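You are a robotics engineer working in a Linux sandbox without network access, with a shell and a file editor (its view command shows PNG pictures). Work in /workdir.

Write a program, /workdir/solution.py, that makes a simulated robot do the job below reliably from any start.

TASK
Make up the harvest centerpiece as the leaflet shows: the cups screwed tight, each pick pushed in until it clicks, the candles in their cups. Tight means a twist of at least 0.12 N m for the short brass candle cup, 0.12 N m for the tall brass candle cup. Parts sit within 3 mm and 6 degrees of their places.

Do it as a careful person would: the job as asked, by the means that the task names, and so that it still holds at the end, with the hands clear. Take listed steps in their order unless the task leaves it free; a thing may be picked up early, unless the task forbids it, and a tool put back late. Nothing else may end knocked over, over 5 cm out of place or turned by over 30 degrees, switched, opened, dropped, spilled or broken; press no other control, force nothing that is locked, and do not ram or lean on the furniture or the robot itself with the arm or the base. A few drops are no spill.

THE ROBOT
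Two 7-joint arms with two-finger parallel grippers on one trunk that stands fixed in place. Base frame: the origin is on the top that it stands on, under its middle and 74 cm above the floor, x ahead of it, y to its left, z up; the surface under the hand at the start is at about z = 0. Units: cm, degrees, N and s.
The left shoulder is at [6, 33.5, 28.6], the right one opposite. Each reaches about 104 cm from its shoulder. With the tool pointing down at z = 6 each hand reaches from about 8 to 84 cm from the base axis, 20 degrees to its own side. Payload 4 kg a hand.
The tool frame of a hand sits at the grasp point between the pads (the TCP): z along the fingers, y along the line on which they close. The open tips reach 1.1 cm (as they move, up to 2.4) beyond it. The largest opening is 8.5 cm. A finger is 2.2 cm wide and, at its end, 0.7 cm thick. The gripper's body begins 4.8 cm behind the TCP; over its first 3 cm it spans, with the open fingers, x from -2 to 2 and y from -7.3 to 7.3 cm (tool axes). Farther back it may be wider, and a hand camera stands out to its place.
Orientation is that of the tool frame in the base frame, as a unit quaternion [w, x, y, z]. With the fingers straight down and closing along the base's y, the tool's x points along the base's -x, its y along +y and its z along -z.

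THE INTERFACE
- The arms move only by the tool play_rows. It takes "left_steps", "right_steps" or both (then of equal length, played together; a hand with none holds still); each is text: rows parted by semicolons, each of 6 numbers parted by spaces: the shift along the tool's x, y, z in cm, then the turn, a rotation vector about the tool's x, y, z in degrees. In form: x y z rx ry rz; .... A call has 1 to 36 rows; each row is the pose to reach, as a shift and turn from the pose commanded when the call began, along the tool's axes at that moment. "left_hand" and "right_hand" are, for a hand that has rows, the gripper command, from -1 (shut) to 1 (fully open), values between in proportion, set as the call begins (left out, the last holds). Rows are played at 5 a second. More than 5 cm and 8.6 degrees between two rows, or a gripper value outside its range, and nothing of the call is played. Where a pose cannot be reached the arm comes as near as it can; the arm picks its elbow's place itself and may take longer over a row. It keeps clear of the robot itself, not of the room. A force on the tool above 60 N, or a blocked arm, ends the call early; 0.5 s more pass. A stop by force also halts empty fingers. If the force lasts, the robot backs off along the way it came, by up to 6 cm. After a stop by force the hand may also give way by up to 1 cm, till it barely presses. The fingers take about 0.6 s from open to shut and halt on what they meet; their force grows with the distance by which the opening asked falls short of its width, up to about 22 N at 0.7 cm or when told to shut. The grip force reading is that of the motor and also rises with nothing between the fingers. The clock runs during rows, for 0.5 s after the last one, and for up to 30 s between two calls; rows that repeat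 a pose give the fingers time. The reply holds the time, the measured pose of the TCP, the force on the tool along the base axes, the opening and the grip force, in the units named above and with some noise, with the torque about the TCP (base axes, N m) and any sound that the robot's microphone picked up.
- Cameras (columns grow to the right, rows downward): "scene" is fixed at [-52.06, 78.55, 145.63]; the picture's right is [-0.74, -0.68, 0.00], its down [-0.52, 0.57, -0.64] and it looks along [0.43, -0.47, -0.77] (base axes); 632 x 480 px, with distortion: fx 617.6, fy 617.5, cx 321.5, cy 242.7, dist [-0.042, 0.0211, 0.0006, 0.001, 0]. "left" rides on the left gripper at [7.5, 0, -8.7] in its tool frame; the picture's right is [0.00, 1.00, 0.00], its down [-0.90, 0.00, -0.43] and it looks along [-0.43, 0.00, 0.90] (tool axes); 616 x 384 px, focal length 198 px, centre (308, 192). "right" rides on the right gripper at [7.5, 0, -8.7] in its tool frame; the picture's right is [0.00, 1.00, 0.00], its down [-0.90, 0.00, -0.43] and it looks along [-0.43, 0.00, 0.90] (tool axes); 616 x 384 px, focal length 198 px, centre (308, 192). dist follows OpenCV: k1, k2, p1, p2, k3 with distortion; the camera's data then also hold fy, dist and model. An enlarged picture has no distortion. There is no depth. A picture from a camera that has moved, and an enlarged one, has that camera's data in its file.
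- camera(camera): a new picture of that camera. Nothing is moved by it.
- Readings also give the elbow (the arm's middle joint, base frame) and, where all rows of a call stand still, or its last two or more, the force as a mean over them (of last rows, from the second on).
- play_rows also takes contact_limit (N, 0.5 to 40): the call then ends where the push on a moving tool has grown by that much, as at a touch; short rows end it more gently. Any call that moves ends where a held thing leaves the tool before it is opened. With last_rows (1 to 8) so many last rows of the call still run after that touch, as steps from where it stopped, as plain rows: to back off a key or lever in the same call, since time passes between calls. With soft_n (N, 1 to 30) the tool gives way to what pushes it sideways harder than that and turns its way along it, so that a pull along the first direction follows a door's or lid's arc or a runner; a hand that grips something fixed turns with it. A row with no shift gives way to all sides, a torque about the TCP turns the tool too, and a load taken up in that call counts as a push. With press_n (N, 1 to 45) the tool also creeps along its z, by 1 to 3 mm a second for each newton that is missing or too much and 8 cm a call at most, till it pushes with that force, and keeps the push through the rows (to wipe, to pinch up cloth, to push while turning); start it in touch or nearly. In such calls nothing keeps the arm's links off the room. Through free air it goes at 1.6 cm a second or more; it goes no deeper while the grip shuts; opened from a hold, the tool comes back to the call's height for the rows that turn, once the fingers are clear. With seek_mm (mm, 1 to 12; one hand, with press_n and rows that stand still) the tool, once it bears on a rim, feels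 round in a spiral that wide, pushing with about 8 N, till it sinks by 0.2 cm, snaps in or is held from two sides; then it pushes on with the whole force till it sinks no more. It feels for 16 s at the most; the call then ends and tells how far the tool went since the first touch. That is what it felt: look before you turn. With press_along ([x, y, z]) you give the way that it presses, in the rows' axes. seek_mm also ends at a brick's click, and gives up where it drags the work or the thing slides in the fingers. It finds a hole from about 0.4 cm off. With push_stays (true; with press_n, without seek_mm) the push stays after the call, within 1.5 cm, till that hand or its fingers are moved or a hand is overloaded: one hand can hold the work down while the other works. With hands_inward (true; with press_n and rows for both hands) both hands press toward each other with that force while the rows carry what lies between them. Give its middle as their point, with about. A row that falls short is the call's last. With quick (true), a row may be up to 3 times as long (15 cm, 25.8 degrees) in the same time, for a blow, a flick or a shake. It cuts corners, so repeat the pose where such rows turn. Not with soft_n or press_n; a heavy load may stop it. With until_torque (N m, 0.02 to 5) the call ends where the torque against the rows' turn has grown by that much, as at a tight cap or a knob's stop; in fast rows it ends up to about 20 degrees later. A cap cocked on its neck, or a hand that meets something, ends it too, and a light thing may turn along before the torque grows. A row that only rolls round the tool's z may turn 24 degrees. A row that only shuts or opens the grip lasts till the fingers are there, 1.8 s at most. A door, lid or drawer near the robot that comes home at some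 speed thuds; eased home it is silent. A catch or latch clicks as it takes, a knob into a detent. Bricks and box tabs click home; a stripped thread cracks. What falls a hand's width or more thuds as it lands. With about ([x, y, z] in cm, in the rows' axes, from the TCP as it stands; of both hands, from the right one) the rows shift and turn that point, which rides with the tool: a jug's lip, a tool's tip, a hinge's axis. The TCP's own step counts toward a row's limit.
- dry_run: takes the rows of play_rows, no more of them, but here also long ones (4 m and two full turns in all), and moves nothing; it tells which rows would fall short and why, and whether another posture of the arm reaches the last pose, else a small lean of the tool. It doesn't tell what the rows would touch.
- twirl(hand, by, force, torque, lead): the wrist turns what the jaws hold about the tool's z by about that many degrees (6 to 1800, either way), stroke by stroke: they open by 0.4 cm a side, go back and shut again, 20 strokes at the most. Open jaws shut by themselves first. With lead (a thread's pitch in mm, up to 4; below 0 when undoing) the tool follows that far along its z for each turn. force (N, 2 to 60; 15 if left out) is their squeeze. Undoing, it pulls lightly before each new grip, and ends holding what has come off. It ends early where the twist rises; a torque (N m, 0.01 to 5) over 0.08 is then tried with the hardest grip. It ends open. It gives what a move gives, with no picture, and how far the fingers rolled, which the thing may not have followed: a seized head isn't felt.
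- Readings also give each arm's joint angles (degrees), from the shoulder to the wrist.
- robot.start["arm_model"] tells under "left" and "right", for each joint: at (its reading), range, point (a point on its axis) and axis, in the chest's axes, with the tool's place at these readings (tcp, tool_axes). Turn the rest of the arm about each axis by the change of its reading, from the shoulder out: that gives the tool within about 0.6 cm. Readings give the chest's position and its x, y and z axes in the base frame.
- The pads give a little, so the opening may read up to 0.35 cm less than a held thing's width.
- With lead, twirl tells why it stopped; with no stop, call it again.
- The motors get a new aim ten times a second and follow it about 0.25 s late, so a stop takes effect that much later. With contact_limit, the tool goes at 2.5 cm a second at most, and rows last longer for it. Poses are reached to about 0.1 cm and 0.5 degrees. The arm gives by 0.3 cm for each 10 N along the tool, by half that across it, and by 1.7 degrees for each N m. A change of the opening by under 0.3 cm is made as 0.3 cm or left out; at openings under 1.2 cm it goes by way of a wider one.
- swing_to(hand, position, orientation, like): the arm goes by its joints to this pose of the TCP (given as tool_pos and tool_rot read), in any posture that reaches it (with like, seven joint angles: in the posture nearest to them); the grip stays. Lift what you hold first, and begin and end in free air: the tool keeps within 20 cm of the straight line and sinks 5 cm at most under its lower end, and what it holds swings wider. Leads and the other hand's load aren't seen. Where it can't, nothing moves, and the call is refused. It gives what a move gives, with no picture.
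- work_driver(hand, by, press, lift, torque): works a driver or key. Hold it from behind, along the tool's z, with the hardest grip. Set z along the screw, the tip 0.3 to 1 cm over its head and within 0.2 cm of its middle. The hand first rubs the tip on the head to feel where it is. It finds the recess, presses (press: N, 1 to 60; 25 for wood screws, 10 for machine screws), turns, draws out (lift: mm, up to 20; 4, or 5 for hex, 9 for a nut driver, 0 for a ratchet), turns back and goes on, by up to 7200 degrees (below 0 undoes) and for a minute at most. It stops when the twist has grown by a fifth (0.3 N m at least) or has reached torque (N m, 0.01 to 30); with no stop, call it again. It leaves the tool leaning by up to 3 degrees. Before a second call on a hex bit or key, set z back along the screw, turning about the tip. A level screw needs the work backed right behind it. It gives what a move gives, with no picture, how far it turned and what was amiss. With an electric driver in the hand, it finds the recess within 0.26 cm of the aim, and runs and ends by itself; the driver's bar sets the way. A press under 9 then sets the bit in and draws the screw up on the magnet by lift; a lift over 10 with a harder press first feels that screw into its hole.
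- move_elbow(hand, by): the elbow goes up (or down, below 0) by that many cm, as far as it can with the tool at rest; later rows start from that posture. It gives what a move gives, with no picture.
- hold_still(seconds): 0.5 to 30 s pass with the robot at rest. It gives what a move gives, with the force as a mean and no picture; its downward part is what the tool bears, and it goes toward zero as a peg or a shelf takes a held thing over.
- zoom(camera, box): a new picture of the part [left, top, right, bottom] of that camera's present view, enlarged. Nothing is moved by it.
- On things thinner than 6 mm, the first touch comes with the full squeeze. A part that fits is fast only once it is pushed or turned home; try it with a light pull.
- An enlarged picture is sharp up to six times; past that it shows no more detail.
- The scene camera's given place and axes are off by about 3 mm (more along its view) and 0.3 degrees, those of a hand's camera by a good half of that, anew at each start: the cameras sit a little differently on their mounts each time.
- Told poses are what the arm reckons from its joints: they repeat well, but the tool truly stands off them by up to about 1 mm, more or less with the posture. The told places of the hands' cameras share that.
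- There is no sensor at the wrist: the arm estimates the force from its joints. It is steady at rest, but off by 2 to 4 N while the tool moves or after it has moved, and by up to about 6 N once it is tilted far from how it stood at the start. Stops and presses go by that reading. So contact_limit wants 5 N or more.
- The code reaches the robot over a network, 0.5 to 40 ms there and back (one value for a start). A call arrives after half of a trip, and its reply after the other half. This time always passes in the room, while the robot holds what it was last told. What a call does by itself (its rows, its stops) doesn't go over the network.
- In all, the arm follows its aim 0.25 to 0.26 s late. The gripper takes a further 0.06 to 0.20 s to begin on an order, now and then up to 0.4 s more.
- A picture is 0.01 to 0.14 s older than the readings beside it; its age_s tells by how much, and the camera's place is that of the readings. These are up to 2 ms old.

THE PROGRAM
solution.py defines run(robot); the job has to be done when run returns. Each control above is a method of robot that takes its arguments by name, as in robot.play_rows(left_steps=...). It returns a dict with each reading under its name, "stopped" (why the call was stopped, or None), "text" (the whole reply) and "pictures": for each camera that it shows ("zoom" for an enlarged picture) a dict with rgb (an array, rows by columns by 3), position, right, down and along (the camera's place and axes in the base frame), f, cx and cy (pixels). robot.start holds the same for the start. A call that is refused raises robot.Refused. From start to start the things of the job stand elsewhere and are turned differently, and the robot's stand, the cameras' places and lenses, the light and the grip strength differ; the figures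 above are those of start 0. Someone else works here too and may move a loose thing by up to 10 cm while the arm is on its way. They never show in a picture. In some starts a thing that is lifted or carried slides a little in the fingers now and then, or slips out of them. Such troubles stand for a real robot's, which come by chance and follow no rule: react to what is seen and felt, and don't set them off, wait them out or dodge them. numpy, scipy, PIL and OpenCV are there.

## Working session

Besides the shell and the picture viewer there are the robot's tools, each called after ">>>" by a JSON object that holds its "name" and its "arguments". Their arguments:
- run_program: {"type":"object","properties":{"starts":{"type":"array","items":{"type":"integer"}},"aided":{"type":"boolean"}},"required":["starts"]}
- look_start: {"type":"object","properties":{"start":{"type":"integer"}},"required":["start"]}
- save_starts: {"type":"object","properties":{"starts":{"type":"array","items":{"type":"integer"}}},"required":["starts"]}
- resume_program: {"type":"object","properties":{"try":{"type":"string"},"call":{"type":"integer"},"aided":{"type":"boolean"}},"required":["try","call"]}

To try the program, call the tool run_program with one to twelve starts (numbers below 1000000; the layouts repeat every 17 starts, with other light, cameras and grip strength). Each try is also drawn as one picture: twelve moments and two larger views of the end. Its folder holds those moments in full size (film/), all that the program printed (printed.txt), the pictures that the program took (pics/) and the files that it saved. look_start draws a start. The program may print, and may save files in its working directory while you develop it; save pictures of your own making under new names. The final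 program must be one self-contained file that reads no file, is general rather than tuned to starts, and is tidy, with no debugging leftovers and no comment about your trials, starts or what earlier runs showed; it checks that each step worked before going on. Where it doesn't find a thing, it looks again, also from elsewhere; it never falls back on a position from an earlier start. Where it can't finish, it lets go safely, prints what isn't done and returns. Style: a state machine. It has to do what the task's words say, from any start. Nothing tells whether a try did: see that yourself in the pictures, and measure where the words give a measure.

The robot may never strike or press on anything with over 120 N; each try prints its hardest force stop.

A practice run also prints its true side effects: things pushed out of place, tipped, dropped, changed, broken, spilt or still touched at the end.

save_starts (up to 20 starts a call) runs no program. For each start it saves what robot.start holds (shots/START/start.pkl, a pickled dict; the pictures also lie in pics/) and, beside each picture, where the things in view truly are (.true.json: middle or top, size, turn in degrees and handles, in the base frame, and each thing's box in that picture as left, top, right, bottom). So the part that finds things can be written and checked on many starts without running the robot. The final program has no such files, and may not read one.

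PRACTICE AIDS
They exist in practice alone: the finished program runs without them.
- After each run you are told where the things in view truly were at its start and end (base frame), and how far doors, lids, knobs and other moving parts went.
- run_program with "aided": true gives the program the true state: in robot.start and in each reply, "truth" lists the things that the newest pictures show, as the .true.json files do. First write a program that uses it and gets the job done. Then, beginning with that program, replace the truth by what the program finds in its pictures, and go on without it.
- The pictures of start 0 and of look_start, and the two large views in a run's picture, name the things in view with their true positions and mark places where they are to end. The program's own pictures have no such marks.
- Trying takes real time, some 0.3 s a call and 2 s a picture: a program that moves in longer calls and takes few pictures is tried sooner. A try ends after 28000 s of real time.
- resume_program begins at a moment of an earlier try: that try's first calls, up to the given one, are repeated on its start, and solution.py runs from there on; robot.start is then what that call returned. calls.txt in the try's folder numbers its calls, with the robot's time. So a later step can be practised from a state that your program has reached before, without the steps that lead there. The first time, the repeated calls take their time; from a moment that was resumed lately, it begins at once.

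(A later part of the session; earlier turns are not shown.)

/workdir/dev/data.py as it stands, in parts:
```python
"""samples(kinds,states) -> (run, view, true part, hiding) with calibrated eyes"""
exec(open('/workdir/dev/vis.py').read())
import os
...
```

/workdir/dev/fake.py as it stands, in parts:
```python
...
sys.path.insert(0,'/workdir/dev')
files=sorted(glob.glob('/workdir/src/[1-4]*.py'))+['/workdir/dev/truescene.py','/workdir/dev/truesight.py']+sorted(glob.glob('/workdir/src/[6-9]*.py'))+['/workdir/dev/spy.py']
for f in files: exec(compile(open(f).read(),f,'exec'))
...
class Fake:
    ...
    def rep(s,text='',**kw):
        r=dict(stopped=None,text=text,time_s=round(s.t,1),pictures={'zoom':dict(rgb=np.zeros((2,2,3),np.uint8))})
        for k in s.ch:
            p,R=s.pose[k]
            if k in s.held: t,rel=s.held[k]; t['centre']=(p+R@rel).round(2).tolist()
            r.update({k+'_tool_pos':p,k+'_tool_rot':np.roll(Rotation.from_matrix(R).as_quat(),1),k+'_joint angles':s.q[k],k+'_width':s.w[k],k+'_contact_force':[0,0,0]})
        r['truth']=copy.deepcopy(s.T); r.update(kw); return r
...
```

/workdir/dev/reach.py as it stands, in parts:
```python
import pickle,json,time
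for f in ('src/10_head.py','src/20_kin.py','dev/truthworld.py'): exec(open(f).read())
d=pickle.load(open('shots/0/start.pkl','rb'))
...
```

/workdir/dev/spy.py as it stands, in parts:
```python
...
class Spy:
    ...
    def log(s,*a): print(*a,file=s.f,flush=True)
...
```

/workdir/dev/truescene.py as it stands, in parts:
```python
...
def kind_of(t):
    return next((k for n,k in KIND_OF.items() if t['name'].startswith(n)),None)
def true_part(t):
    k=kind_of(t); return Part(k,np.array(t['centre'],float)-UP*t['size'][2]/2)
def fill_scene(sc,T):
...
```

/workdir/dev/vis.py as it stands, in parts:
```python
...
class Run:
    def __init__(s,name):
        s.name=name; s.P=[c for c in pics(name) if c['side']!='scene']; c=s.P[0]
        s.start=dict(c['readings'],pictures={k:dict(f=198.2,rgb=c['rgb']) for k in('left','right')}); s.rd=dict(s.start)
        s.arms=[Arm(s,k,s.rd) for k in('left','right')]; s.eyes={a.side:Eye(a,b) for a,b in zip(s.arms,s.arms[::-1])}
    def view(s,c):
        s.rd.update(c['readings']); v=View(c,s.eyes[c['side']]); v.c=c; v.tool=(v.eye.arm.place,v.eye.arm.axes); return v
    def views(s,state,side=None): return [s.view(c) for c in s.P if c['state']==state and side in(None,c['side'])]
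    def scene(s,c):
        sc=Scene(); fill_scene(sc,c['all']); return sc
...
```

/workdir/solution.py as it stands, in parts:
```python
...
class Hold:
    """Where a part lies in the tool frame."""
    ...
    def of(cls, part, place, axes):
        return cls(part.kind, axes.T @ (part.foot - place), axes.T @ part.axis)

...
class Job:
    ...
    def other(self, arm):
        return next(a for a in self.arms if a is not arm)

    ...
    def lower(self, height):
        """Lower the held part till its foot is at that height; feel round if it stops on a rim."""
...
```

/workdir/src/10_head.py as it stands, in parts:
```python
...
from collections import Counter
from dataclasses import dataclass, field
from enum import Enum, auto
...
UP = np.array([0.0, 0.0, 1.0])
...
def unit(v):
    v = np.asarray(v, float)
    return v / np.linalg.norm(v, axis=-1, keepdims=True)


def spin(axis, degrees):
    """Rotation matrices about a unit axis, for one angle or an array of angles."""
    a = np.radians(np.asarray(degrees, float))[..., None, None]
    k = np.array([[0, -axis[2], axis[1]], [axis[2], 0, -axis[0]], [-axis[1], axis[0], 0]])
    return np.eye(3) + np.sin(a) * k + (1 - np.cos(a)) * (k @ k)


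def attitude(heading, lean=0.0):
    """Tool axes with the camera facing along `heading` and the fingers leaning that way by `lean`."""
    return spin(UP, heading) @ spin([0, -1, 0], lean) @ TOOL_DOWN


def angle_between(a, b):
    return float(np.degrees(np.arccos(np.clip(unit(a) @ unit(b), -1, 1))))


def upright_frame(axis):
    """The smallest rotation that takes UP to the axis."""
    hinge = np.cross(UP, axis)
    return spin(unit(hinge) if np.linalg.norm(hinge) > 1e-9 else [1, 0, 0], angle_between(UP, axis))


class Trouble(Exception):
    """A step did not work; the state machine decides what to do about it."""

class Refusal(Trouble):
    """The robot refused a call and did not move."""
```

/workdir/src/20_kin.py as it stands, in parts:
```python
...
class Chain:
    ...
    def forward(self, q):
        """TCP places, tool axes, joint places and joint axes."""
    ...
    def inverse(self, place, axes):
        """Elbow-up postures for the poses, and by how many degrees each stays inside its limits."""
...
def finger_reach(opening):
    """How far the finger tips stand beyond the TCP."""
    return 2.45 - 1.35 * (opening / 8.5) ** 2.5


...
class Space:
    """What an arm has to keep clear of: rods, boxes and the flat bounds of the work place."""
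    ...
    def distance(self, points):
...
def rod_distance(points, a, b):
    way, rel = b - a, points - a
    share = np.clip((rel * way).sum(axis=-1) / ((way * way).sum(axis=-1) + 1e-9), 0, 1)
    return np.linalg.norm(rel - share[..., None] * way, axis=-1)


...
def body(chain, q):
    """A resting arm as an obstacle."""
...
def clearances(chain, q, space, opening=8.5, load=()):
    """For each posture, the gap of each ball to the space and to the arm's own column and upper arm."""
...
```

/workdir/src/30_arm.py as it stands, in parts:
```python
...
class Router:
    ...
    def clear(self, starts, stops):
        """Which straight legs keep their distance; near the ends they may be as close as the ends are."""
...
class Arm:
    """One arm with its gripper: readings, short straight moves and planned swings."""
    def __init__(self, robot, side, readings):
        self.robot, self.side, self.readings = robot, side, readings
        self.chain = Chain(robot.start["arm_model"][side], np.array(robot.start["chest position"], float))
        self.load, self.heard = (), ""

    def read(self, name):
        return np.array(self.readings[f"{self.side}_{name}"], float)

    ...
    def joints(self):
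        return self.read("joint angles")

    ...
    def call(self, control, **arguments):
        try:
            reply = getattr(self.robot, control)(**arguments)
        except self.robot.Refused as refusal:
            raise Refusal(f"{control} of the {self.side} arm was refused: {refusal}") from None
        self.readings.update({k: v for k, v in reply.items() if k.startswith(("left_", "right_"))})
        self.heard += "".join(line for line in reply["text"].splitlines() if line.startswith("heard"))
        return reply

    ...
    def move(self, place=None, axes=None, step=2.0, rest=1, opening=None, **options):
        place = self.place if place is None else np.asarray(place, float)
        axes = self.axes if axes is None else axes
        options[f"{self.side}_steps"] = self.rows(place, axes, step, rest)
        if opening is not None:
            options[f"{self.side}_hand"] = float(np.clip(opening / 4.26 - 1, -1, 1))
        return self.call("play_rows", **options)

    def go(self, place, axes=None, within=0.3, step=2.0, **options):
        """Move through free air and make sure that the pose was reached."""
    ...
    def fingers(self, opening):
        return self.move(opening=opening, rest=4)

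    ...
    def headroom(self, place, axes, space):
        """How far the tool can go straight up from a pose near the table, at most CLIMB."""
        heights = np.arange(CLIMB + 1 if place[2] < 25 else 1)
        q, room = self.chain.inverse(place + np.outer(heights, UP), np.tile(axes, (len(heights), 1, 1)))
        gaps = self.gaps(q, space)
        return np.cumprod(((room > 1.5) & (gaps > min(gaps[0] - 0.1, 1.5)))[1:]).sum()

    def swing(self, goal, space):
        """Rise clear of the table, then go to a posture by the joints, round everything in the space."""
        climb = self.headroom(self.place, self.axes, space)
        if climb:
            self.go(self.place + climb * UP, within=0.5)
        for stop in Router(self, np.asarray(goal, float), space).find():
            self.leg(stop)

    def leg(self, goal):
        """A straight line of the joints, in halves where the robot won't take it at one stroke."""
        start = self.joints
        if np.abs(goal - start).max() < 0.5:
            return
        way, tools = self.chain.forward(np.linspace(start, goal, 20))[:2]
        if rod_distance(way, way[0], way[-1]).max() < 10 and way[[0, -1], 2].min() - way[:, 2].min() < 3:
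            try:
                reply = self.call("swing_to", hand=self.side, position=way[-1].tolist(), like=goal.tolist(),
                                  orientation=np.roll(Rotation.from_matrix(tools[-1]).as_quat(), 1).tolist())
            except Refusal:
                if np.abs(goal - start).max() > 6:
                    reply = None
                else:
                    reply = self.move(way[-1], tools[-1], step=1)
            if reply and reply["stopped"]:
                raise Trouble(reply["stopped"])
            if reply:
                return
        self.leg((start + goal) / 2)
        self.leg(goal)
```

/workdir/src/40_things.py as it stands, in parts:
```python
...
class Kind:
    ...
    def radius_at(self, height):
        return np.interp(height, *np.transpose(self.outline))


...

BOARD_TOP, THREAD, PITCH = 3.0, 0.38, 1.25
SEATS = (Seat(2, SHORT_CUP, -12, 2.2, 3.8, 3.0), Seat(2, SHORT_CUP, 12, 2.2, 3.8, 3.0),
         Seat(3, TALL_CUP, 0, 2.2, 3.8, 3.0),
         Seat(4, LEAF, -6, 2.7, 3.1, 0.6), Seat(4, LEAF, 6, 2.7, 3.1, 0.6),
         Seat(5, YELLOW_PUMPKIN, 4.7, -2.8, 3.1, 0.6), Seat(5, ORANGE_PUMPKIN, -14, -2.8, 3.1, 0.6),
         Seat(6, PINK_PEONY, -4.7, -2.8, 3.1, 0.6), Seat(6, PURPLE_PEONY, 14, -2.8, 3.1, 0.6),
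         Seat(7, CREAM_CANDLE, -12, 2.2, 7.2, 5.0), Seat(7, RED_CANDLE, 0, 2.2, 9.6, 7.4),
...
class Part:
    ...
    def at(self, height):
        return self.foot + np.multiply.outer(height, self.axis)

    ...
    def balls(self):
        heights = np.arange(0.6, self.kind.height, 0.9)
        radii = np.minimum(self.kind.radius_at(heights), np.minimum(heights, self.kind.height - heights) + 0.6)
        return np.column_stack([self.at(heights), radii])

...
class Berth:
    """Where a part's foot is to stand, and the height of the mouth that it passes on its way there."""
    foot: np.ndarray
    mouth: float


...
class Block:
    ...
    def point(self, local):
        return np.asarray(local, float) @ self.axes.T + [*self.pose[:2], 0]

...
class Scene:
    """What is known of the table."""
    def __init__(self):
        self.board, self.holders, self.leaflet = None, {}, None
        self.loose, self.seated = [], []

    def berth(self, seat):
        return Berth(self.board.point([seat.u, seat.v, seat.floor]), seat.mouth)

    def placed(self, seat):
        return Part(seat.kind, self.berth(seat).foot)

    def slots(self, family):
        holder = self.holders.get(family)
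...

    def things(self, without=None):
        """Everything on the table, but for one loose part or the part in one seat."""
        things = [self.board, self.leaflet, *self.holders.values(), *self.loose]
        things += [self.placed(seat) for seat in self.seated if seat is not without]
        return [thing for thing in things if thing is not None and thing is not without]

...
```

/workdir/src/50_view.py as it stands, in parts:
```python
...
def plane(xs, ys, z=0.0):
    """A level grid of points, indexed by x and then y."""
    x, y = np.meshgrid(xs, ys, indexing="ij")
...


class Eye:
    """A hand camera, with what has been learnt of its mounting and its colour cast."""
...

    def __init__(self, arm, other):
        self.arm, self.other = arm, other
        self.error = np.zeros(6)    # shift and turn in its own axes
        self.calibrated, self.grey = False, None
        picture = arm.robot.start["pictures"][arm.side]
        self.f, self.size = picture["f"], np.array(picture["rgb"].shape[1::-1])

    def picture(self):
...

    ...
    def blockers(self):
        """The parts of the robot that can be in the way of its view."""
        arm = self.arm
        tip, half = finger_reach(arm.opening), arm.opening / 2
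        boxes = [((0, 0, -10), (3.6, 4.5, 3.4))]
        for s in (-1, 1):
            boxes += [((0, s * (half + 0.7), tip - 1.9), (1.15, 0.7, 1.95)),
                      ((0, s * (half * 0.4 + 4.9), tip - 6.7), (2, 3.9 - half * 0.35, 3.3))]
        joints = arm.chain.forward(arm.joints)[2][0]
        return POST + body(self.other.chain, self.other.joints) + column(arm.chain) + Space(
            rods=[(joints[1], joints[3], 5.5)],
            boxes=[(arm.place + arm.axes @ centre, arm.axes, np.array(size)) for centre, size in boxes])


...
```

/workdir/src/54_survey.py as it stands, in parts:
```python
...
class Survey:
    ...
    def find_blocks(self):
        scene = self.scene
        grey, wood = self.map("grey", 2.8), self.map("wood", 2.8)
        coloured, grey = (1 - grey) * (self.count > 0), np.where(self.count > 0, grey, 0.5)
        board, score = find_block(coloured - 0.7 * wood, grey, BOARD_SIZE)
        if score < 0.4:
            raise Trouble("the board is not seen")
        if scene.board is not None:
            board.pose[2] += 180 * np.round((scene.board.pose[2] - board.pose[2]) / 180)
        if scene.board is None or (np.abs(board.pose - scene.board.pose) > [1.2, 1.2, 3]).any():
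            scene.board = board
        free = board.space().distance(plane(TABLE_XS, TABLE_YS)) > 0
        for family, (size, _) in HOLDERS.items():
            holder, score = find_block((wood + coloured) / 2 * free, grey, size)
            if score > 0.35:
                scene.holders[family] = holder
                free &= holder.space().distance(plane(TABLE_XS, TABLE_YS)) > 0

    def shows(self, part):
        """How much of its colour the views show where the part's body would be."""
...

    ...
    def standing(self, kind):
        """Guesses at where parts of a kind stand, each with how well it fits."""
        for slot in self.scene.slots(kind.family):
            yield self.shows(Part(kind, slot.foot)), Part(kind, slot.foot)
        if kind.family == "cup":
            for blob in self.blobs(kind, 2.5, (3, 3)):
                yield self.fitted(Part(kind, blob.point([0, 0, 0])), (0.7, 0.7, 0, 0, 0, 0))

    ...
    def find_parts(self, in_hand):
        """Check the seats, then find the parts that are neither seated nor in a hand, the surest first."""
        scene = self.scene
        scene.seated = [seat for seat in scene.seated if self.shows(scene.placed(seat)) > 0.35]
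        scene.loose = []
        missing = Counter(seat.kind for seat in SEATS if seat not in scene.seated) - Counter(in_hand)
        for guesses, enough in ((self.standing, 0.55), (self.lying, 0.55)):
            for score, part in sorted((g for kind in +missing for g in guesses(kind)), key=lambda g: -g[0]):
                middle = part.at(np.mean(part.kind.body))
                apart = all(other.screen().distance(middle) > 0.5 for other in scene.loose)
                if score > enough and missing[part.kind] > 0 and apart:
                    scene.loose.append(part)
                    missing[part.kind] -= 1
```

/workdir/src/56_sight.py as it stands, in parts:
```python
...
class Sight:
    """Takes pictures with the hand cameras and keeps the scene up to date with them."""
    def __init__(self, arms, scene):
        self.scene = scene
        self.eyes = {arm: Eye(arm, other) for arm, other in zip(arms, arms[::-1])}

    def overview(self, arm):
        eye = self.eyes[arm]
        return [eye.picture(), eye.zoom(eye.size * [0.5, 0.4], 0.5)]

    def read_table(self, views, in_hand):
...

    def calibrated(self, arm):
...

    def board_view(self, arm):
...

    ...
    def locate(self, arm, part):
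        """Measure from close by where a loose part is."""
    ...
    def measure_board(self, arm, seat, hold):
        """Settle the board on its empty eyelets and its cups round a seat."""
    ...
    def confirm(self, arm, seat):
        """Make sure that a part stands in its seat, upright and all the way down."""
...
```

```bash
cd /workdir && cp -r src /tmp/src_0725 && cat > src/60_plan.py <<'EOF'


# ---------------------------------------------------------------- choosing how to take and place a part

PARKED = np.array([0, -15, 0, 60, 0, 100, 0.0])
HEADINGS = np.arange(-180, 180, 10.0)
# Angles between the fingers and a part's axis, each with what it costs.
LEANS = {"cup": {0: 0}, "pick": {20: 0, 15: 0.2, 25: 0.3, 30: 0.8, 35: 1.2, 42: 3, 8: 3},
         "candle": {10: 0, 0: 0.3, 18: 0.3, 25: 1, 32: 3}}
HANDOVER_LEANS = {0: 0, 12: 0.5, -12: 0.8, 22: 1, -22: 1.5, 32: 3}
LYING_LEANS = {45: 0.3, 53: 0, 61: 0.3, 70: 0.8, 80: 1.5, -53: 1, -61: 1, -70: 1.3, -80: 2}
OPEN_BY, LET_GO_BY, HOVER = 2.0, 1.5, 1.8
CRAMPED, DETOUR = 5.5, 2.0


@dataclass
class Stance:
    """A tool pose at a part or a berth, and the length of the straight way down to it."""
    cost: float = np.inf
    place: np.ndarray = None
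    axes: np.ndarray = None
    rise: float = 0.0

    @property
    def top(self):
        return self.place + self.rise * UP


@dataclass
class Plan:
    cost: float = np.inf
    seat: Seat = None
    arm: Arm = None
    part: Part = None
    take: Stance = None
    rest: Berth = None      # where the part is stood first, if it can't go straight to its seat


def cheapest(options):
    return min(options, key=lambda option: option.cost)


def best_stance(arm, places, axes, space, opening, rise, sweep=0):
    """Of the tool poses, the one with the most room for the joints and round the arm, there and above."""
    cost = np.zeros(len(places))
    for height in (0, rise / 2, rise):
        q, room = arm.chain.inverse(places + height * UP, axes)
        gaps = clearances(arm.chain, q, space, opening)
        cost += np.exp(-np.maximum(gaps, 0)).sum(axis=1) / 3 + 5 * np.exp(-np.maximum(room, 0) / 6)
        cost[(room < 1.5) | (gaps.min(axis=1) < 0.1)] = np.inf
        if np.isinf(cost).all():
            return Stance()
        for roll in (-sweep, -sweep / 2, sweep / 2, sweep) if sweep and height == 0 else ():
            rolled = q + [0, 0, 0, 0, 0, 0, roll]
            cost += np.exp(-clearances(arm.chain, rolled, space, opening).min(axis=1).clip(-2, 9))
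            cost += 2 * (np.abs(rolled[:, 6]) > 172)
    cost += np.abs(q[:, 6] - arm.joints[6]) / 300 + np.maximum(np.abs(q[:, 6]) - 110, 0) / 100
    k = np.argmin(cost)
    return Stance(cost[k], places[k], axes[k], rise)


def grasps(part, lean):
    """Tool poses that hold a part at this lean: all round a standing one, from above a lying one."""
    kind = part.kind
    if part.upright:
        axes = upright_frame(part.axis) @ attitude(HEADINGS, lean)
        return np.tile(part.at(kind.grip), (len(axes), 1)), axes
    across = unit(np.cross(UP, part.axis))
    axes = np.column_stack([np.cross(across, part.axis), across, part.axis]) @ attitude(180 * (lean < 0), lean)
    height, sink = kind.grip - 0.6, max(-axes[2, 2], 0.1)
    tips = finger_reach(kind.width) * sink + 1.1 * abs(axes[2, 0])
    back = max(tips + 0.2 - kind.radius_at(height), 0) / sink
    return (part.at(height) - back * axes[:, 2])[None], axes[None]


class Planner:
    """Picks the arm, the heading and the lean, with the other arm taken to be parked."""

    def __init__(self, arms, scene):
        self.arms, self.scene = arms, scene

    def space(self, arm, without):
        return self.scene.space(without) + body(arm.other.chain, PARKED)

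    def taking(self, arm, part, lean, dislike):
        places, axes = grasps(part, lean)
        top = (part.balls() @ [0, 0, 1, 1]).max()
        rise = max(top - places[0, 2] + 3.4, 4.5)
        stance = best_stance(arm, places, axes, self.space(arm, part), part.kind.width + OPEN_BY, rise)
        stance.cost += dislike
        return stance

    def placing(self, arm, hold, berth, without=None):
        """The stance that stands a held part in a berth, coming down from above its mouth."""
        lean = np.degrees(np.arctan2(-hold.axis[0], -hold.axis[2]))
        places, axes = hold.standing(berth.foot, attitude(HEADINGS, lean))
        rise = max(berth.mouth + HOVER - berth.foot[2], berth.foot[2] + hold.kind.height - places[0, 2] + 3)
        space = self.space(arm, without)
        if space.distance(berth.foot + (berth.mouth - berth.foot[2] + 1.5) * UP) < 0.5:
            return Stance()
        return best_stance(arm, places, axes, space, hold.kind.width + LET_GO_BY, rise, 100 * berth.threaded)

    def pushing(self, seat):
        """The arm and the stance for a push on the top of a seated part with shut fingers."""
        options = []
        for lean in (0, 10, 20):
            axes = attitude(HEADINGS, lean)
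            places = self.scene.placed(seat).at(seat.kind.height) - finger_reach(0) * axes[:, :, 2]
            for arm in self.arms:
                stance = best_stance(arm, places, axes, self.space(arm, seat), 0, 4)
                options.append(Plan(stance.cost + lean / 5, seat, arm, take=stance))
        return cheapest(options)

    def direct(self, part, seat):
        best = Plan(seat=seat)
        if part.upright or part.kind.family != "cup":
            for arm in self.arms:
                for lean, dislike in (LEANS[part.kind.family] if part.upright else LYING_LEANS).items():
                    take = self.taking(arm, part, lean, dislike)
                    if take.cost < best.cost:
                        put = self.placing(arm, Hold.of(part, take.place, take.axes), self.scene.berth(seat), part)
                        best = cheapest([best, Plan(take.cost + put.cost, seat, arm, part, take)])
        return best

    def table_spots(self, near, without=None):
        """Places on the table between the arms with room round them, the best first."""
        grid = plane(np.arange(8, 40, 2.0), np.arange(-22, 23, 2.0)).reshape(-1, 3)
        space = self.scene.space(without)
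        room = Space(space.rods, space.boxes).distance(grid + 2 * UP)
        reach = np.min([np.linalg.norm((grid - arm.chain.shoulder)[:, :2], axis=1) for arm in self.arms], axis=0)
        worth = np.minimum(room, 9) + np.minimum(reach, 29) / 2 - np.linalg.norm(grid - near, axis=1) / 12
        spots = []
        for k in np.argsort(-worth):
            if room[k] > 4 and len(spots) < 8 and all(np.linalg.norm(grid[k] - spot) > 4.5 for spot in spots):
                spots.append(grid[k])
        return [Berth(spot, 1.0) for spot in spots]

    def rests(self, kind, near, without=None):
        """Where a part can stand for a while: a cup on the table, any other in its holder."""
        return self.table_spots(near, without) if kind.family == "cup" else self.scene.free_slots(kind.family)

    def resting(self, arm, hold, berths):
        """The berth in which the held part is stood most easily, and the stance for it."""
        options = [(berth, self.placing(arm, hold, berth)) for berth in berths]
        return min(options, key=lambda option: option[1].cost, default=(None, Stance()))

    def roundabout(self, part, seat):
        """Stand the part somewhere else, from where an arm can take it straight to its seat."""
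        best = Plan(seat=seat)
        takes = [(arm, self.taking(arm, part, lean, dislike)) for arm in self.arms
                 for lean, dislike in (HANDOVER_LEANS if part.upright else LYING_LEANS).items()]
        takes = sorted((t for t in takes if np.isfinite(t[1].cost)), key=lambda t: t[1].cost)[:6]
        pose = part.foot, part.axis
        for berth in self.rests(part.kind, part.foot, part) if takes else ():
            part.foot, part.axis = berth.foot, UP
            onward = self.direct(part, seat).cost + DETOUR
            part.foot, part.axis = pose
            for arm, take in takes:
                if onward + take.cost < best.cost:
                    put = self.placing(arm, Hold.of(part, take.place, take.axes), berth, part)
                    best = cheapest([best, Plan(onward + take.cost + put.cost, seat, arm, part, take, berth)])
        return best

    def choose(self, seats):
        """The easiest way to fill one of the seats; a part that has fallen or is half in goes first."""
        pairs = [(part, seat) for seat in seats for part in self.scene.loose if part.kind is seat.kind]
        half_in = [(part, seat) for part, seat in pairs if self.scene.berth(seat).holds(part)]
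        if half_in:
            return self.direct(*half_in[0])
        pairs = [(part, seat) for part, seat in pairs if not part.upright] or pairs
        best = cheapest([Plan(seat=seats[0])] + [self.direct(part, seat) for part, seat in pairs])
        if best.cost > CRAMPED:
            best = cheapest([best] + [self.roundabout(part, seat) for part, seat in pairs
                                      if part.kind.family == "cup" or not part.upright or np.isinf(best.cost)])
        return best
EOF
cat > src/80_job.py <<'EOF'


# ---------------------------------------------------------------- the state machine

class State(Enum):
    SURVEY = auto()
    CHOOSE = auto()
    APPROACH = auto()
    GRASP = auto()
    LIFT = auto()
    CARRY = auto()
    AIM = auto()
    ENTER = auto()
    SCREW = auto()
    UNSCREW = auto()
    CLICK = auto()
    PUSH = auto()
    STAND = auto()
    CHECK = auto()
    RECOVER = auto()
    LET_GO = auto()
    FINISH = auto()


# Places, headings and leans from which the hand cameras together see the whole table.
LOOKOUTS = {"left": (((24, 50, 35), 170, 0), ((36, 26, 38), -170, -30), ((26, 20, 35), -120, 0)),
            "right": (((24, 2, 35), 150, 0), ((36, -14, 38), -170, -30), ((24, -22, 35), -150, 0))}
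TWIST = 0.22            # N m, safely over the 0.12 that counts as tight
TRIES_PER_SEAT, TRIES_PER_HOLD, TRIES_IN_ALL = 7, 4, 30


class Job:
    """Each state is a method that does one step, checks it and names the next state."""

    def __init__(self, robot):
        self.arms = Arm.pair(robot)
        self.scene = Scene()
        self.planner = Planner(self.arms, self.scene)
        self.sight = Sight(self.arms, self.scene)
        self.plan, self.hold, self.put = Plan(), None, None
        self.troubles, self.fumbles, self.failed = Counter(), 0, None
        self.surveyed = False

    def run(self):
        state = State.SURVEY
        while state is not None:
            try:
                state = getattr(self, state.name.lower())()
            except Trouble as trouble:
                print(f"{state.name.lower()}: {trouble}")
                self.troubles[self.plan.seat] += 1
                self.fumbles += 1
                self.failed, state = state, State.RECOVER

    # ------------------------------------------------------------ shared by the states

    @property
    def arm(self):
        return self.plan.arm

    @property
    def berth(self):
        return self.plan.rest or self.scene.berth(self.plan.seat)

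    @property
    def held(self):
        return self.hold.part(self.arm.place, self.arm.axes)

    def space(self, arm):
        return self.scene.space() + body(arm.other.chain, arm.other.joints)

    def park(self, arm):
        goal = np.append(PARKED[:6], np.clip(arm.joints[6], -120, 120))
        if np.abs(goal - arm.joints).max() > 3:
            arm.swing(goal, self.space(arm))

    def reach(self, stance):
        """Bring the hand to the top of a stance's way down."""
        if np.isinf(stance.cost):
            raise Trouble(f"no arm has room to go on with the {self.plan.seat.kind.name}")
        self.park(self.arm.other)
        self.arm.reach(stance.top, stance.axes, self.space(self.arm))

    def take_hold(self, hold):
        self.hold = hold
        self.arm.load = [tuple(ball) for ball in Part(hold.kind, hold.foot, hold.axis).balls()] if hold else ()

    def gripping(self, kind):
        return 0.6 * kind.width < self.arm.opening < kind.width + 0.6

    def measure_hold(self):
        if not self.gripping(self.hold.kind):
            raise Trouble(f"the {self.hold.kind.name} has left the fingers")
        self.take_hold(self.sight.held(self.arm, self.hold))

    def press(self, force, **options):
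        return self.arm.move(rest=6, press_n=force, press_along=list(self.arm.axes.T @ -UP), **options)

    def release(self):
        """Open the fingers, note where the part stays and draw the hand up."""
        arm, plan = self.arm, self.plan
        arm.fingers(self.hold.kind.width + LET_GO_BY)
        if plan.rest:
            self.scene.loose.append(Part(self.hold.kind, plan.rest.foot))
        else:
            self.scene.seated.append(plan.seat)
        self.take_hold(None)
        arm.go(arm.place + self.put.rise * UP, within=0.5, step=1)

    def fastening(self):
        if self.plan.rest:
            return State.STAND
        return {"cup": State.SCREW, "pick": State.CLICK, "candle": State.STAND}[self.hold.kind.family]

    def open_seats(self):
        """The seats of the earliest leaflet picture that is not yet done."""
        cups = [seat.u for seat in self.scene.seated if seat.kind.family == "cup"]
        empty = [seat for seat in SEATS if seat not in self.scene.seated and self.troubles[seat] < TRIES_PER_SEAT
                 and (seat.kind.family != "candle" or seat.u in cups)]
        return [seat for seat in empty if seat.stage == empty[0].stage]

    def lookouts(self, arm):
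        """Postures for a survey; after repeated troubles they are shifted and turned, each time differently."""
        again = max(self.troubles[self.plan.seat] - 1, 0)
        shift, turn = spin(UP, 137 * again) @ [6, 0, 0], 35 * (-1) ** again
        for place, heading, lean in LOOKOUTS[arm.side]:
            shares = np.array([1, 0.5, 0]) * (again > 0)
            q, room = arm.chain.inverse(place + np.outer(shares, shift), attitude(heading + shares * turn, lean))
            yield from q[(room > 3) & (arm.gaps(q, self.space(arm)).min(axis=1) > 0.5)][:1]

    def calibrate(self, arm):
        """Roll the camera round over the board to learn how it sits on the hand."""
        self.park(arm.other)
        spots = self.scene.board.point([(u, v, 21) for u in (0, -4, 4, 8) for v in (0, 4)])
        postures = [arm.chain.inverse(spot, attitude(0))[0][0] for spot in spots]
        rolls = [np.array([np.append(q[:6], roll) for roll in (-100, 0, 100)]) for q in postures]
        rolls = max(rolls, key=lambda q: min(arm.gaps(q, self.space(arm)).min(), 3, (143 - q[0, 3]) / 2))
        views = []
        for posture in sorted(rolls, key=lambda q: -q[6] * arm.joints[6]):
            arm.swing(posture, self.space(arm))
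            views.append(self.sight.board_view(arm))
        self.sight.calibrate(arm, views)

    # ------------------------------------------------------------ the states

    def survey(self):
        """Look over the whole table with both hand cameras."""
        views = []
        for arm in self.arms if self.scene.board is None else ():
            arm.go(np.append(arm.place[:2], max(arm.place[2], 34)), within=2, step=4)
        for arm in self.arms:
            self.park(arm.other)
            for posture in self.lookouts(arm):
                arm.swing(posture, self.space(arm))
                if not arm.load and arm.opening < 8:
                    arm.fingers(8.5)
                views += self.sight.overview(arm)
        self.sight.read_table(views, [self.hold.kind] if self.hold else [])
        for arm in self.arms[::-1]:
            if not self.sight.calibrated(arm):
                self.calibrate(arm)
        self.surveyed = True
        return State.CARRY if self.hold else State.CHOOSE

    def choose(self):
        seats = self.open_seats()
        if not seats:
            self.plan = Plan()
            return State.FINISH if self.surveyed else State.SURVEY
        self.plan, self.surveyed = self.planner.choose(seats), False
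        if np.isinf(self.plan.cost):
            raise Trouble(f"no {self.plan.seat.kind.name} is seen within reach")
        return State.APPROACH

    def approach(self):
        """Hover over the part and measure where it is now."""
        part, take = self.plan.part, self.plan.take
        self.reach(take)
        self.arm.fingers(part.kind.width + OPEN_BY)
        before = Part(part.kind, part.foot, part.axis)
        self.sight.locate(self.arm, part)
        take.place, take.axes = carried_along(take.place, take.axes, before, part)
        if np.abs(part.balls() - before.balls()).max() > 0.8:
            return State.CHOOSE
        return State.GRASP

    def grasp(self):
        arm, part, take = self.arm, self.plan.part, self.plan.take
        arm.go(take.top, take.axes, within=0.15)
        arm.go(take.place, take.axes, within=0.1, step=0.5, contact_limit=12)
        arm.fingers(0)
        if not self.gripping(part.kind):
            raise Trouble(f"the fingers did not close on the {part.kind.name}")
        self.scene.take(part)
        self.take_hold(Hold.of(part, arm.place, arm.axes).centred())
        self.put, self.fumbles = take, 0
        return self.fastening() if self.berth.holds(part) else State.LIFT

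    def lift(self):
        self.arm.go(self.arm.place + self.put.rise * UP, within=0.5, step=1)
        self.measure_hold()
        return State.CARRY

    def carry(self):
        """Take the part to its berth, or to a rest if it won't go there as it is held."""
        self.put = self.planner.placing(self.arm, self.hold, self.berth)
        if np.isinf(self.put.cost) or self.fumbles == TRIES_PER_HOLD - 1:
            rests = self.planner.rests(self.hold.kind, self.arm.place)
            self.plan.rest, self.put = self.planner.resting(self.arm, self.hold, rests)
            self.troubles[self.plan.seat] += 1
        self.reach(self.put)
        return State.AIM

    def aim(self):
        """Measure the held part and its seat, and line them up."""
        arm, put = self.arm, self.put
        self.measure_hold()
        if not self.plan.rest:
            self.sight.measure_board(arm, self.plan.seat, self.hold)
        berth = self.berth
        place, axes = self.hold.standing(berth.foot, arm.axes)
        if np.linalg.norm(place - put.place) > 1.5:
            return State.CARRY
        put.place, put.axes = place, axes
        arm.go(place + (berth.mouth + 0.6 - berth.foot[2]) * UP, axes, within=0.05, step=0.6, contact_limit=10)
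        return State.ENTER

    def enter(self):
        """Lower the part through the mouth; where it stops on the rim, feel round for the hole."""
        berth, put = self.berth, self.put
        inside = (berth.mouth + berth.foot[2] + berth.play) / 2
        for _ in range(2):
            self.arm.move(put.place + (berth.play - 0.15) * UP, put.axes, step=0.3, contact_limit=7)
            if self.held.foot[2] < inside:
                break
        else:
            self.press(8, seek_mm=5)
        if self.held.foot[2] > inside or not self.gripping(self.hold.kind):
            raise Trouble(f"the {self.hold.kind.name} does not go in")
        return self.fastening()

    def screw(self):
        """Turn the cup down its stud till the twist rises, then try the twist once more."""
        arm, kind, rolled = self.arm, self.hold.kind, 0.0
        self.press(5)
        self.centre_on(self.held)
        while rolled < 1.7 * THREAD_ANGLE:
            reply = arm.call("twirl", hand=arm.side, by=1300, force=20, torque=TWIST, lead=PITCH)
            turn = abs(reply["fingers rolled"])
            rolled += turn
            if turn < 45:
                if rolled < 0.85 * THREAD_ANGLE or "twist" not in (reply["stopped"] or ""):
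                    break
                self.release()
                return State.CHECK
        raise Trouble(f"the {kind.name} is not tight after {rolled:.0f} degrees")

    def centre_on(self, cup):
        """Take a new grip if the cup does not stand on the axis about which the hand turns."""
        arm, kind = self.arm, cup.kind
        place = cup.at(kind.grip)
        if np.linalg.norm((place - arm.place) * [1, 1, 0.5]) > 0.2 or angle_between(arm.axes[:, 2], -UP) > 2:
            arm.fingers(kind.width + LET_GO_BY)
            arm.go(place, upright_frame(-arm.axes[:, 2]).T @ arm.axes, within=0.06, step=0.3)
            arm.fingers(0)
            self.take_hold(Hold.of(cup, arm.place, arm.axes))

    def unscrew(self):
        """Turn a cup that would not come tight off its stud again."""
        arm, kind = self.arm, self.hold.kind
        for _ in range(3):
            arm.call("twirl", hand=arm.side, by=-1300, force=30, lead=-PITCH)
            if self.gripping(kind):
                return State.LIFT
        raise Trouble(f"the {kind.name} does not come off its stud")

    def click(self):
        """Push the pick in, harder and harder, till it is heard to click or slides in the fingers."""
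        arm = self.arm
        for force in (10, 14, 18, 21):
            if not arm.clicked and self.held.foot[2] > self.berth.foot[2] - 0.6:
                self.press(force)
        clicked = arm.clicked
        self.press(9 if clicked else 3)
        self.release()
        return State.CHECK if clicked else State.PUSH

    def push(self):
        """Press a stiff pick home from above with shut fingers."""
        plan = self.planner.pushing(self.plan.seat)
        self.plan, stance = plan, plan.take
        self.reach(stance)
        self.arm.fingers(0)
        self.arm.move(stance.place, stance.axes, step=0.3, contact_limit=7)
        for force in (20, 28, 36, 45):
            if not self.arm.clicked and self.arm.place[2] > stance.place[2] - 1.2:
                self.press(force)
        self.arm.go(stance.top, stance.axes, within=0.5, step=1)
        self.arm.fingers(6)
        return State.CHECK

    def stand(self):
        self.press(6)
        if abs(self.held.foot[2] - self.berth.foot[2]) > 0.9:
            raise Trouble(f"the {self.hold.kind.name} does not come to stand")
        self.release()
        return State.CHECK

    def check(self):
        """Look at the part that was just let go."""
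        if self.plan.rest:
            self.sight.locate(self.arm, self.scene.loose[-1])
        else:
            self.sight.confirm(self.arm, self.plan.seat)
        return State.CHOOSE

    def recover(self):
        """Get clear after a trouble.  What is still in the fingers stays there."""
        arm, seat = self.arm, self.plan.seat
        worn_out = sum(self.troubles.values()) > TRIES_IN_ALL or self.troubles[None] > 3
        if self.failed is State.SCREW and not worn_out:
            return State.UNSCREW
        if self.hold and not self.gripping(self.hold.kind):
            self.take_hold(None)
        if self.failed is State.CHECK and seat in self.scene.seated and not self.plan.rest:
            self.scene.seated.remove(seat)
        if arm and arm.place[2] < 25:
            with suppress(Trouble):
                if self.failed is State.GRASP:
                    arm.fingers(seat.kind.width + OPEN_BY)
                arm.move(arm.place + 5 * UP, step=1)
        if self.hold and (worn_out or self.fumbles >= TRIES_PER_HOLD):
            return State.LET_GO
        if worn_out:
            return State.FINISH
        return State.CARRY if self.hold and self.failed is State.ENTER else State.SURVEY

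    def let_go(self):
        """Lower a part that can't be placed onto a free spot of the table, and leave it there."""
        arm, hold = self.arm, self.hold
        with suppress(Trouble):
            self.reach(self.planner.resting(arm, hold, self.planner.table_spots(arm.place))[1])
        self.take_hold(None)
        for _ in range(4):
            if arm.move(arm.place - 20 * UP, step=0.6, contact_limit=8)["stopped"]:
                break
        arm.fingers(hold.kind.width + OPEN_BY)
        raise Trouble(f"the {hold.kind.name} was put down on the table")

    def finish(self):
        for arm in self.arms:
            with suppress(Trouble):
                self.park(arm)
        missing = [seat.kind.name for seat in SEATS if seat not in self.scene.seated]
        print("not done: " + ", ".join(missing) if missing else "the centerpiece is done")


def run(robot):
    Job(robot).run()
EOF
grep -h "heard" runs/01[56]*/log.txt | sed -E 's/.*(heard[^|]*).*/\1/' | sed 's/HELD.*//' | sort | uniq -c; grep -h "stopped" runs/01[3-7]*/log.txt | sed -E 's/.*(stopped.*)/\1/; s/HELD.*//; s/[0-9]+/N/g' | sort | uniq -c; grep -h "twirl" runs/01[56]*/log.txt | sed -E 's/.*fingers rolled: ([0-9.-]+).*/\1/' | tr '\n' ' '
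```

```text
     56 heard: snap 
     14 stopped in row N (left hand): the force on the tool changed by as much as was asked; the commanded pose now lies on the row's line, as far along as the tool got 
      2 stopped in row N (right hand): it sank and bears again, or is held from two sides; the commanded pose is now the measur 
     15 stopped in row N (right hand): the force on the tool changed by as much as was asked; the commanded pose now lies on the row's line, as far along as the tool got 
     60 stopped: the twist at the wrist rose to the torque asked for 
880.0 193.0 2.0 890.0 181.0 2.0 880.0 184.0 0.0 870.0 193.0 1.0 900.0 173.0 1.0 1000.0 71.0 1.0 910.0 144.0 2.0 820.0 255.0 1.0 890.0 141.0 2.0 920.0 151.0 2.0 830.0 235.0 2.0 900.0 144.0 2.0 870.0 193.0 2.0 910.0 171.0 2.0 1030.0 47.0 2.0 950.0 120.0 2.0 940.0 143.0 2.0 840.0 219.0 2.0 890.0 181.0 1.0 920.0 143.0 2.0 850.0 223.0 2.0 950.0 105.0 2.0 830.0 244.0 2.0 900.0 181.0 0.0 870.0 193.0 2.0 970.0 95.0 2.0 890.0 180.0 1.0 880.0 193.0 1.0 890.0 181.0 2.0 900.0 143.0 2.0 
```

```bash
cd /workdir && python3 - <<'EOF'
import re
def sub(f,a,b,n=1):
    s=open(f).read(); assert s.count(a)>=1,(f,a); open(f,'w').write(s.replace(a,b) if n==0 else s.replace(a,b,n))
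sub('src/10_head.py','from dataclasses import','from contextlib import suppress\nfrom dataclasses import')
sub('src/10_head.py','''


class Refusal(Trouble):
    """The robot refused a call and did not move."""
''','''

class Refusal(Trouble):
    """The robot refused a call and did not move."""
''')
s=open('src/20_kin.py').read()
if not s.startswith('\n\n#'): open('src/20_kin.py','w').write('\n'+s)
f='src/30_arm.py'
sub(f,'''        self.load, self.heard = (), ""
''','''        self.other, self.load, self.clicked = None, (), False

    @classmethod
    def pair(cls, robot):
        readings = dict(robot.start)
        left, right = cls(robot, "left", readings), cls(robot, "right", readings)
        left.other, right.other = right, left
        return left, right
''')
sub(f,'''        self.heard += "".join(line for line in reply["text"].splitlines() if line.startswith("heard"))
''','''        self.clicked |= any(line.startswith("heard") and ("snap" in line or "click" in line)
                            for line in reply["text"].splitlines())
''')
s=open(f).read(); s=s[:s.index('    def leg(self, goal):')]+'''    def reach(self, place, axes, space):
        """Go to a pose near the table, the last of the way straight down."""
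        above = place + self.headroom(place, axes, space) * UP
        self.swing(self.chain.inverse(above, axes)[0][0], space)
        self.go(place, axes, step=1.5, contact_limit=15)

    def leg(self, goal):
        """A straight line of the joints, in halves where the robot won't take it at one stroke."""
        start, reply = self.joints, None
        length = np.abs(goal - start).max()
        if length < 0.5:
            return
        way, tools = self.chain.forward(np.linspace(start, goal, 20))[:2]
        if rod_distance(way, way[0], way[-1]).max() < 10 and way[[0, -1], 2].min() - way[:, 2].min() < 3:
            with suppress(Refusal):
                reply = self.call("swing_to", hand=self.side, position=way[-1].tolist(), like=goal.tolist(),
                                  orientation=np.roll(Rotation.from_matrix(tools[-1]).as_quat(), 1).tolist())
        if reply is None and length < 6:
            reply = self.move(way[-1], tools[-1], step=1)
        if reply is None:
            self.leg((start + goal) / 2)
            self.leg(goal)
        elif reply["stopped"]:
            raise Trouble(reply["stopped"])
'''
open(f,'w').write(s)
f='src/40_things.py'
sub(f,'''    """Where a part's foot is to stand, and the height of the mouth that it passes on its way there."""
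    foot: np.ndarray
    mouth: float
''','''    """Where a part's foot is to stand."""
    foot: np.ndarray
    mouth: float            # height of the rim that the foot passes on its way there
    play: float = 0.0       # how much higher it stops till it is turned or pushed home
    threaded: bool = False

    def holds(self, part):
        return part.upright and np.linalg.norm((part.foot - self.foot)[:2]) < 0.8
''')
sub(f,'''@dataclass
class Berth:''','''@dataclass
class Hold:
    """Where a part lies in the tool frame."""
    kind: Kind
    foot: np.ndarray
    axis: np.ndarray

    @classmethod
    def of(cls, part, place, axes):
        return cls(part.kind, axes.T @ (part.foot - place), axes.T @ part.axis)

    def part(self, place, axes):
        return Part(self.kind, place + axes @ self.foot, axes @ self.axis)

    def centred(self):
        """The hold once the fingers have closed: midway between them and along their pads."""
        grip = self.foot + self.kind.grip * self.axis
        axis = unit(self.axis * [1, 0, 1])
        return Hold(self.kind, grip * [1, 0, 1] - self.kind.grip * axis, axis)

    def standing(self, foot, axes):
        """Tool poses near the given axes, which differ only in heading, that stand the part upright on `foot`."""
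        first = np.reshape(axes, (-1, 3, 3))[0]
        axes = axes @ first.T @ upright_frame(first @ self.axis).T @ first
        return foot - axes @ self.foot, axes


@dataclass
class Berth:''')
sub(f,'''BOARD_TOP, THREAD, PITCH = 3.0, 0.38, 1.25
''','''BOARD_TOP = 3.0
PITCH, THREAD_ANGLE = 1.25, 1080        # mm a turn, and degrees from the first touch till a cup is down
PLAY = {"cup": 0.38, "pick": 0.7, "candle": 0.0}
''')
sub(f,'''        self.loose, self.seated = [], []
''','''        self.loose, self.seated, self.vacated = [], [], []
''')
sub(f,'''        return Berth(self.board.point([seat.u, seat.v, seat.floor]), seat.mouth)
''','''        family = seat.kind.family
        return Berth(self.board.point([seat.u, seat.v, seat.floor]), seat.mouth, PLAY[family], family == "cup")
''')
sub(f,'''    def things(self, without=None):''','''    def free_slots(self, family):
        """The slots out of which a part was taken, at the places measured for those parts."""
        free = []
        for slot in self.slots(family):
            feet = [foot for foot in self.vacated if np.linalg.norm(foot - slot.foot) < 1.5]
            if feet and all(np.linalg.norm(part.foot - slot.foot) > 2 for part in self.loose):
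                free.append(Berth(feet[-1], slot.mouth))
        return free

    def take(self, part):
        self.loose.remove(part)
        if part.upright:
            self.vacated.append(part.foot)

    def things(self, without=None):''')
f='src/50_view.py'
sub(f,'''    def __init__(self, arm, other):
        self.arm, self.other = arm, other
''','''    def __init__(self, arm):
        self.arm = arm
''')
sub(f,'body(self.other.chain, self.other.joints)','body(arm.other.chain, arm.other.joints)')
f='src/56_sight.py'
sub(f,'{arm: Eye(arm, other) for arm, other in zip(arms, arms[::-1])}','{arm: Eye(arm) for arm in arms}')
sub(f,'''        return [eye.picture(), eye.zoom(eye.size * [0.5, 0.4], 0.5)]
''','''        views = [eye.picture(), eye.zoom(eye.size * [0.5, 0.4], 0.5)]
        load = [(arm.place + arm.axes @ ball[:3], ball[3] + 0.4) for ball in arm.load]
        for view in views:
            view.blockers += Space(rods=[(centre, centre, radius) for centre, radius in load])
        return views
''')
f='src/54_survey.py'
sub(f,'''        for slot in self.scene.slots(kind.family):
            yield self.shows(Part(kind, slot.foot)), Part(kind, slot.foot)
''','''        scene = self.scene
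        berths = scene.slots(kind.family)
        if self.views[0].eye.calibrated:
            berths += [scene.berth(seat) for seat in SEATS if seat.kind is kind and seat not in scene.seated]
        for berth in berths:
            part = Part(kind, berth.foot + berth.play * UP)
            yield self.shows(part) + 0.1, part
''')
sub(f,'> 0.35]','> 0.2]')
sub(f,'((self.standing, 0.55), (self.lying, 0.55))','((self.standing, 0.65), (self.lying, 0.55))')
f='src/60_plan.py'
sub(f,'''class Planner:''','''def carried_along(stance, before, after):
    """Move a stance at a part along with that part."""
    turn = upright_frame(before.axis) @ upright_frame(after.axis @ upright_frame(before.axis))
    turn = turn @ upright_frame(before.axis).T
    stance.place = after.foot + turn @ (stance.place - before.foot)
    stance.axes = turn @ stance.axes


class Planner:''')
f='src/80_job.py'
sub(f,'''                print(f"{state.name.lower()}: {trouble}")
                self.troubles[self.plan.seat] += 1
                self.fumbles += 1
                self.failed, state = state, State.RECOVER
''','''                self.note(trouble)
                self.failed, state = state, State.RECOVER
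''')
sub(f,'''    def space(self, arm):
        return self.scene.space() +''','''    def note(self, trouble):
        print(trouble)
        self.troubles[self.plan.seat] += 1
        self.fumbles += 1

    def space(self, arm):
        return self.scene.space() +''')
sub(f,'''        self.hold = hold
''','''        self.hold, self.arm.clicked = hold, False
''')
sub(f,'''        self.reach(take)
        self.arm.fingers(part.kind.width + OPEN_BY)
''','''        self.arm.fingers(part.kind.width + OPEN_BY)
        self.reach(take)
''')
sub(f,'''        take.place, take.axes = carried_along(take.place, take.axes, before, part)
        if np.abs(part.balls() - before.balls()).max() > 0.8:
            return State.CHOOSE
''','''        if np.abs(part.balls() - before.balls()).max() > 1.0:
            self.note(f"the {part.kind.name} is not quite where it seemed to be")
            return State.CHOOSE
        carried_along(take, before, part)
''')
sub(f,'''        arm.go(take.place, take.axes, within=0.1, step=0.5, contact_limit=12)
''','''        touched = arm.move(take.place, take.axes, step=0.5, contact_limit=12)["stopped"]
        if np.linalg.norm(arm.place - take.place) > 0.6:
            raise Trouble(f"the fingers do not get down to the {part.kind.name}")
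        arm.go(arm.place + 0.3 * UP if touched else take.place, take.axes, within=0.1)
''')
sub(f,'''        if np.isinf(self.put.cost) or self.fumbles == TRIES_PER_HOLD - 1:
            rests = self.planner.rests(self.hold.kind, self.arm.place)
            self.plan.rest, self.put = self.planner.resting(self.arm, self.hold, rests)
            self.troubles[self.plan.seat] += 1
''','''        if np.isinf(self.put.cost) or self.fumbles == TRIES_PER_HOLD - 2:
            self.note(f"the {self.hold.kind.name} needs a new grip")
            rests = self.planner.rests(self.hold.kind, self.arm.place)
            self.plan.rest, self.put = self.planner.resting(self.arm, self.hold, rests)
''')
sub(f,'''        if np.linalg.norm(place - put.place) > 1.5:
            return State.CARRY
''','''        if np.linalg.norm(place - put.place) > 2:
            raise Trouble(f"the {self.hold.kind.name} has turned in the fingers")
''')
sub(f,'TRIES_PER_SEAT, TRIES_PER_HOLD, TRIES_IN_ALL = 7, 4, 30','TRIES_PER_SEAT, TRIES_PER_HOLD, TRIES_IN_ALL = 9, 5, 30')
sub(f,'''        self.press(9 if clicked else 3)
''','''        self.press(8)
''')
sub(f,'if self.failed is State.CHECK and seat','if self.failed in (State.PUSH, State.CHECK) and seat')
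EOF
cat > dev/truesight.py <<'EOF'


# ================= DEV ONLY: sight by truth (for the fake robot)
class Sight:
    def __init__(s,arms,scene): s.arms,s.scene=arms,scene; s.cal=set()
    def zoom(s,arm): return arm.call('zoom',camera=arm.side,box=[0,0,1,1])
    def overview(s,arm): s.zoom(arm); return []
    def read_table(s,views,in_hand): fill_scene(s.scene,[t for t in s.spy.T if t['tilt']<20])
    def calibrated(s,arm): return arm.side in s.cal
    def board_view(s,arm): return s.zoom(arm)
    def calibrate(s,arm,views): s.cal.add(arm.side)
    def near(s,rep,kind,p):
        c=[t for t in rep['truth'] if kind_of(t) is kind]
        return min(c,key=lambda t:np.linalg.norm(t['centre']-p)) if c else None
    def locate(s,arm,part):
        p=part.at(part.kind.height/2); part.foot=true_part(s.near(s.zoom(arm),part.kind,p)).foot
    def held(s,arm,hold): return hold
    def measure_board(s,arm,seat,hold): pass
    def confirm(s,arm,seat):
        p=s.scene.placed(seat).at(seat.kind.height/2); t=s.near(s.zoom(arm),seat.kind,p)
        if t is None or np.linalg.norm(t['centre']-p)>.45: print('BAD SEAT',seat.kind.name,t and (np.round(t['centre']-p,1),t['tilt']))
EOF
python3 - <<'EOF'
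f='/workdir/dev/spy.py'; s=open(f).read()
s=s[:s.index('def run(robot):')]+'''def nearest_truth(spy,kind,p):
    c=[t for t in spy.truth or [] if kind_of(t) is kind]
    return min(c,key=lambda t:np.linalg.norm(t['centre']-p)) if c else None
def spy_on_sight(spy,job):
    S=job.sight; r2=lambda v:np.round(v,2).tolist(); scores=[]
    if 'match' in globals():
        plain=match
        def logged(*a):
            m=plain(*a); scores.append(r2(m)); return m
        globals()['match']=logged
    def err(part,axes=np.eye(3)):
        p=part.at(part.kind.height/2); t=nearest_truth(spy,part.kind,p)
        return (r2(axes.T@(p-t['centre'])),t['tilt'],round(angle_between(part.axis,UP),1)) if t else (r2(p),r2(part.axis))
    def board():
        b=job.scene.board; t=[t for t in spy.T if 'board' in t['name']]
        return r2(b.pose-[*t[0]['centre'][:2],t[0]['yaw']]) if t else r2(b.pose)
    def wrap(name,after):
        fn=getattr(S,name)
        def call(*a):
            scores.clear(); t0=time.process_time(); before=board() if name=='measure_board' else ''
            try: out=fn(*a)
            except Trouble as e: spy.log('VIS',name,'FAILED',e,scores[-3:]); raise
            spy.log('VIS',name,*after(out,*a),before,scores[-2:],'t=%.1f'%(time.process_time()-t0)); return out
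        setattr(S,name,call)
    flat=lambda arm:np.column_stack([np.cross(arm.axes[:,1],UP),arm.axes[:,1],UP])
    wrap('locate',lambda out,arm,part:(part.kind.name,err(part,flat(arm))))
    wrap('held',lambda out,arm,hold:(hold.kind.name,err(out.part(arm.place,arm.axes),flat(arm)),'was',err(hold.part(arm.place,arm.axes),flat(arm)),'dfoot',r2(out.foot-hold.foot)))
    wrap('measure_board',lambda out,arm,seat,hold:(SEATS.index(seat),board(),'was'))
    wrap('calibrate',lambda out,arm,views:(arm.side,board()))
    wrap('confirm',lambda out,arm,seat:(seat.kind.name,err(job.scene.placed(seat))))
    wrap('read_table',lambda out,*a:(board(),len(job.scene.seated),[(p.kind.name,r2(p.at(p.kind.height/2)),*([] if p.upright else [r2(p.axis)])) for p in job.scene.loose]))
    note=job.note
    def noted(t): spy.log('TROUBLE',t); note(t)
    job.note=noted
def run(robot):
    spy=Spy(robot); spy.truth=None; job=Job(spy); spy.job=job; job.sight.spy=spy; spy_on_sight(spy,job)
    if 'meddle' in globals(): meddle(spy,job)
    t0=time.process_time()
    try: job.run()
    finally: print('calls',spy.n,'cpu %.0f'%(time.process_time()-t0),'troubles',sum(job.troubles.values()))
'''
open(f,'w').write(s)
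f='/workdir/dev/vis.py'; s=open(f).read()
s=s.replace("s.arms=[Arm(s,k,s.rd) for k in('left','right')]; s.eyes={a.side:Eye(a,b) for a,b in zip(s.arms,s.arms[::-1])}","s.arms=Arm.pair(s); s.rd=s.arms[0].readings; s.eyes={a.side:Eye(a) for a in s.arms}")
s=s.replace("if c['state']==state and side","if c['state'] in(state,state+'.overview',state+'.board_view') and side")
open(f,'w').write(s)
EOF
OMP_NUM_THREADS=1 timeout 550 python3 dev/fake.py 0 1 2 2>&1 | tail -30
```

```text
start 0 calls 3 cpu 0 troubles 0
Traceback (most recent call last):
  File "/workdir/dev/fake.py", line 61, in <module>
    rb=Fake(n); print('start',n,end=' '); run(rb); print('  sim time %.0f'%rb.t,flush=True)
                                          ~~~^^^^
  File "/workdir/dev/spy.py", line 89, in run
    try: job.run()
         ~~~~~~~^^
  File "/workdir/src/80_job.py", line 48, in run
    state = getattr(self, state.name.lower())()
  File "/workdir/src/80_job.py", line 156, in survey
    for posture in self.lookouts(arm):
                   ~~~~~~~~~~~~~^^^^^
  File "/workdir/src/80_job.py", line 132, in lookouts
    yield from q[(room > 3) & (arm.gaps(q, self.space(arm)).min(axis=1) > 0.5)][:1]
                               ~~~~~~~~~~~~~~~~~~~~~~~~~~~~~~~~^^^^^^^^
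numpy.exceptions.AxisError: axis 1 is out of bounds for array of dimension 1
```

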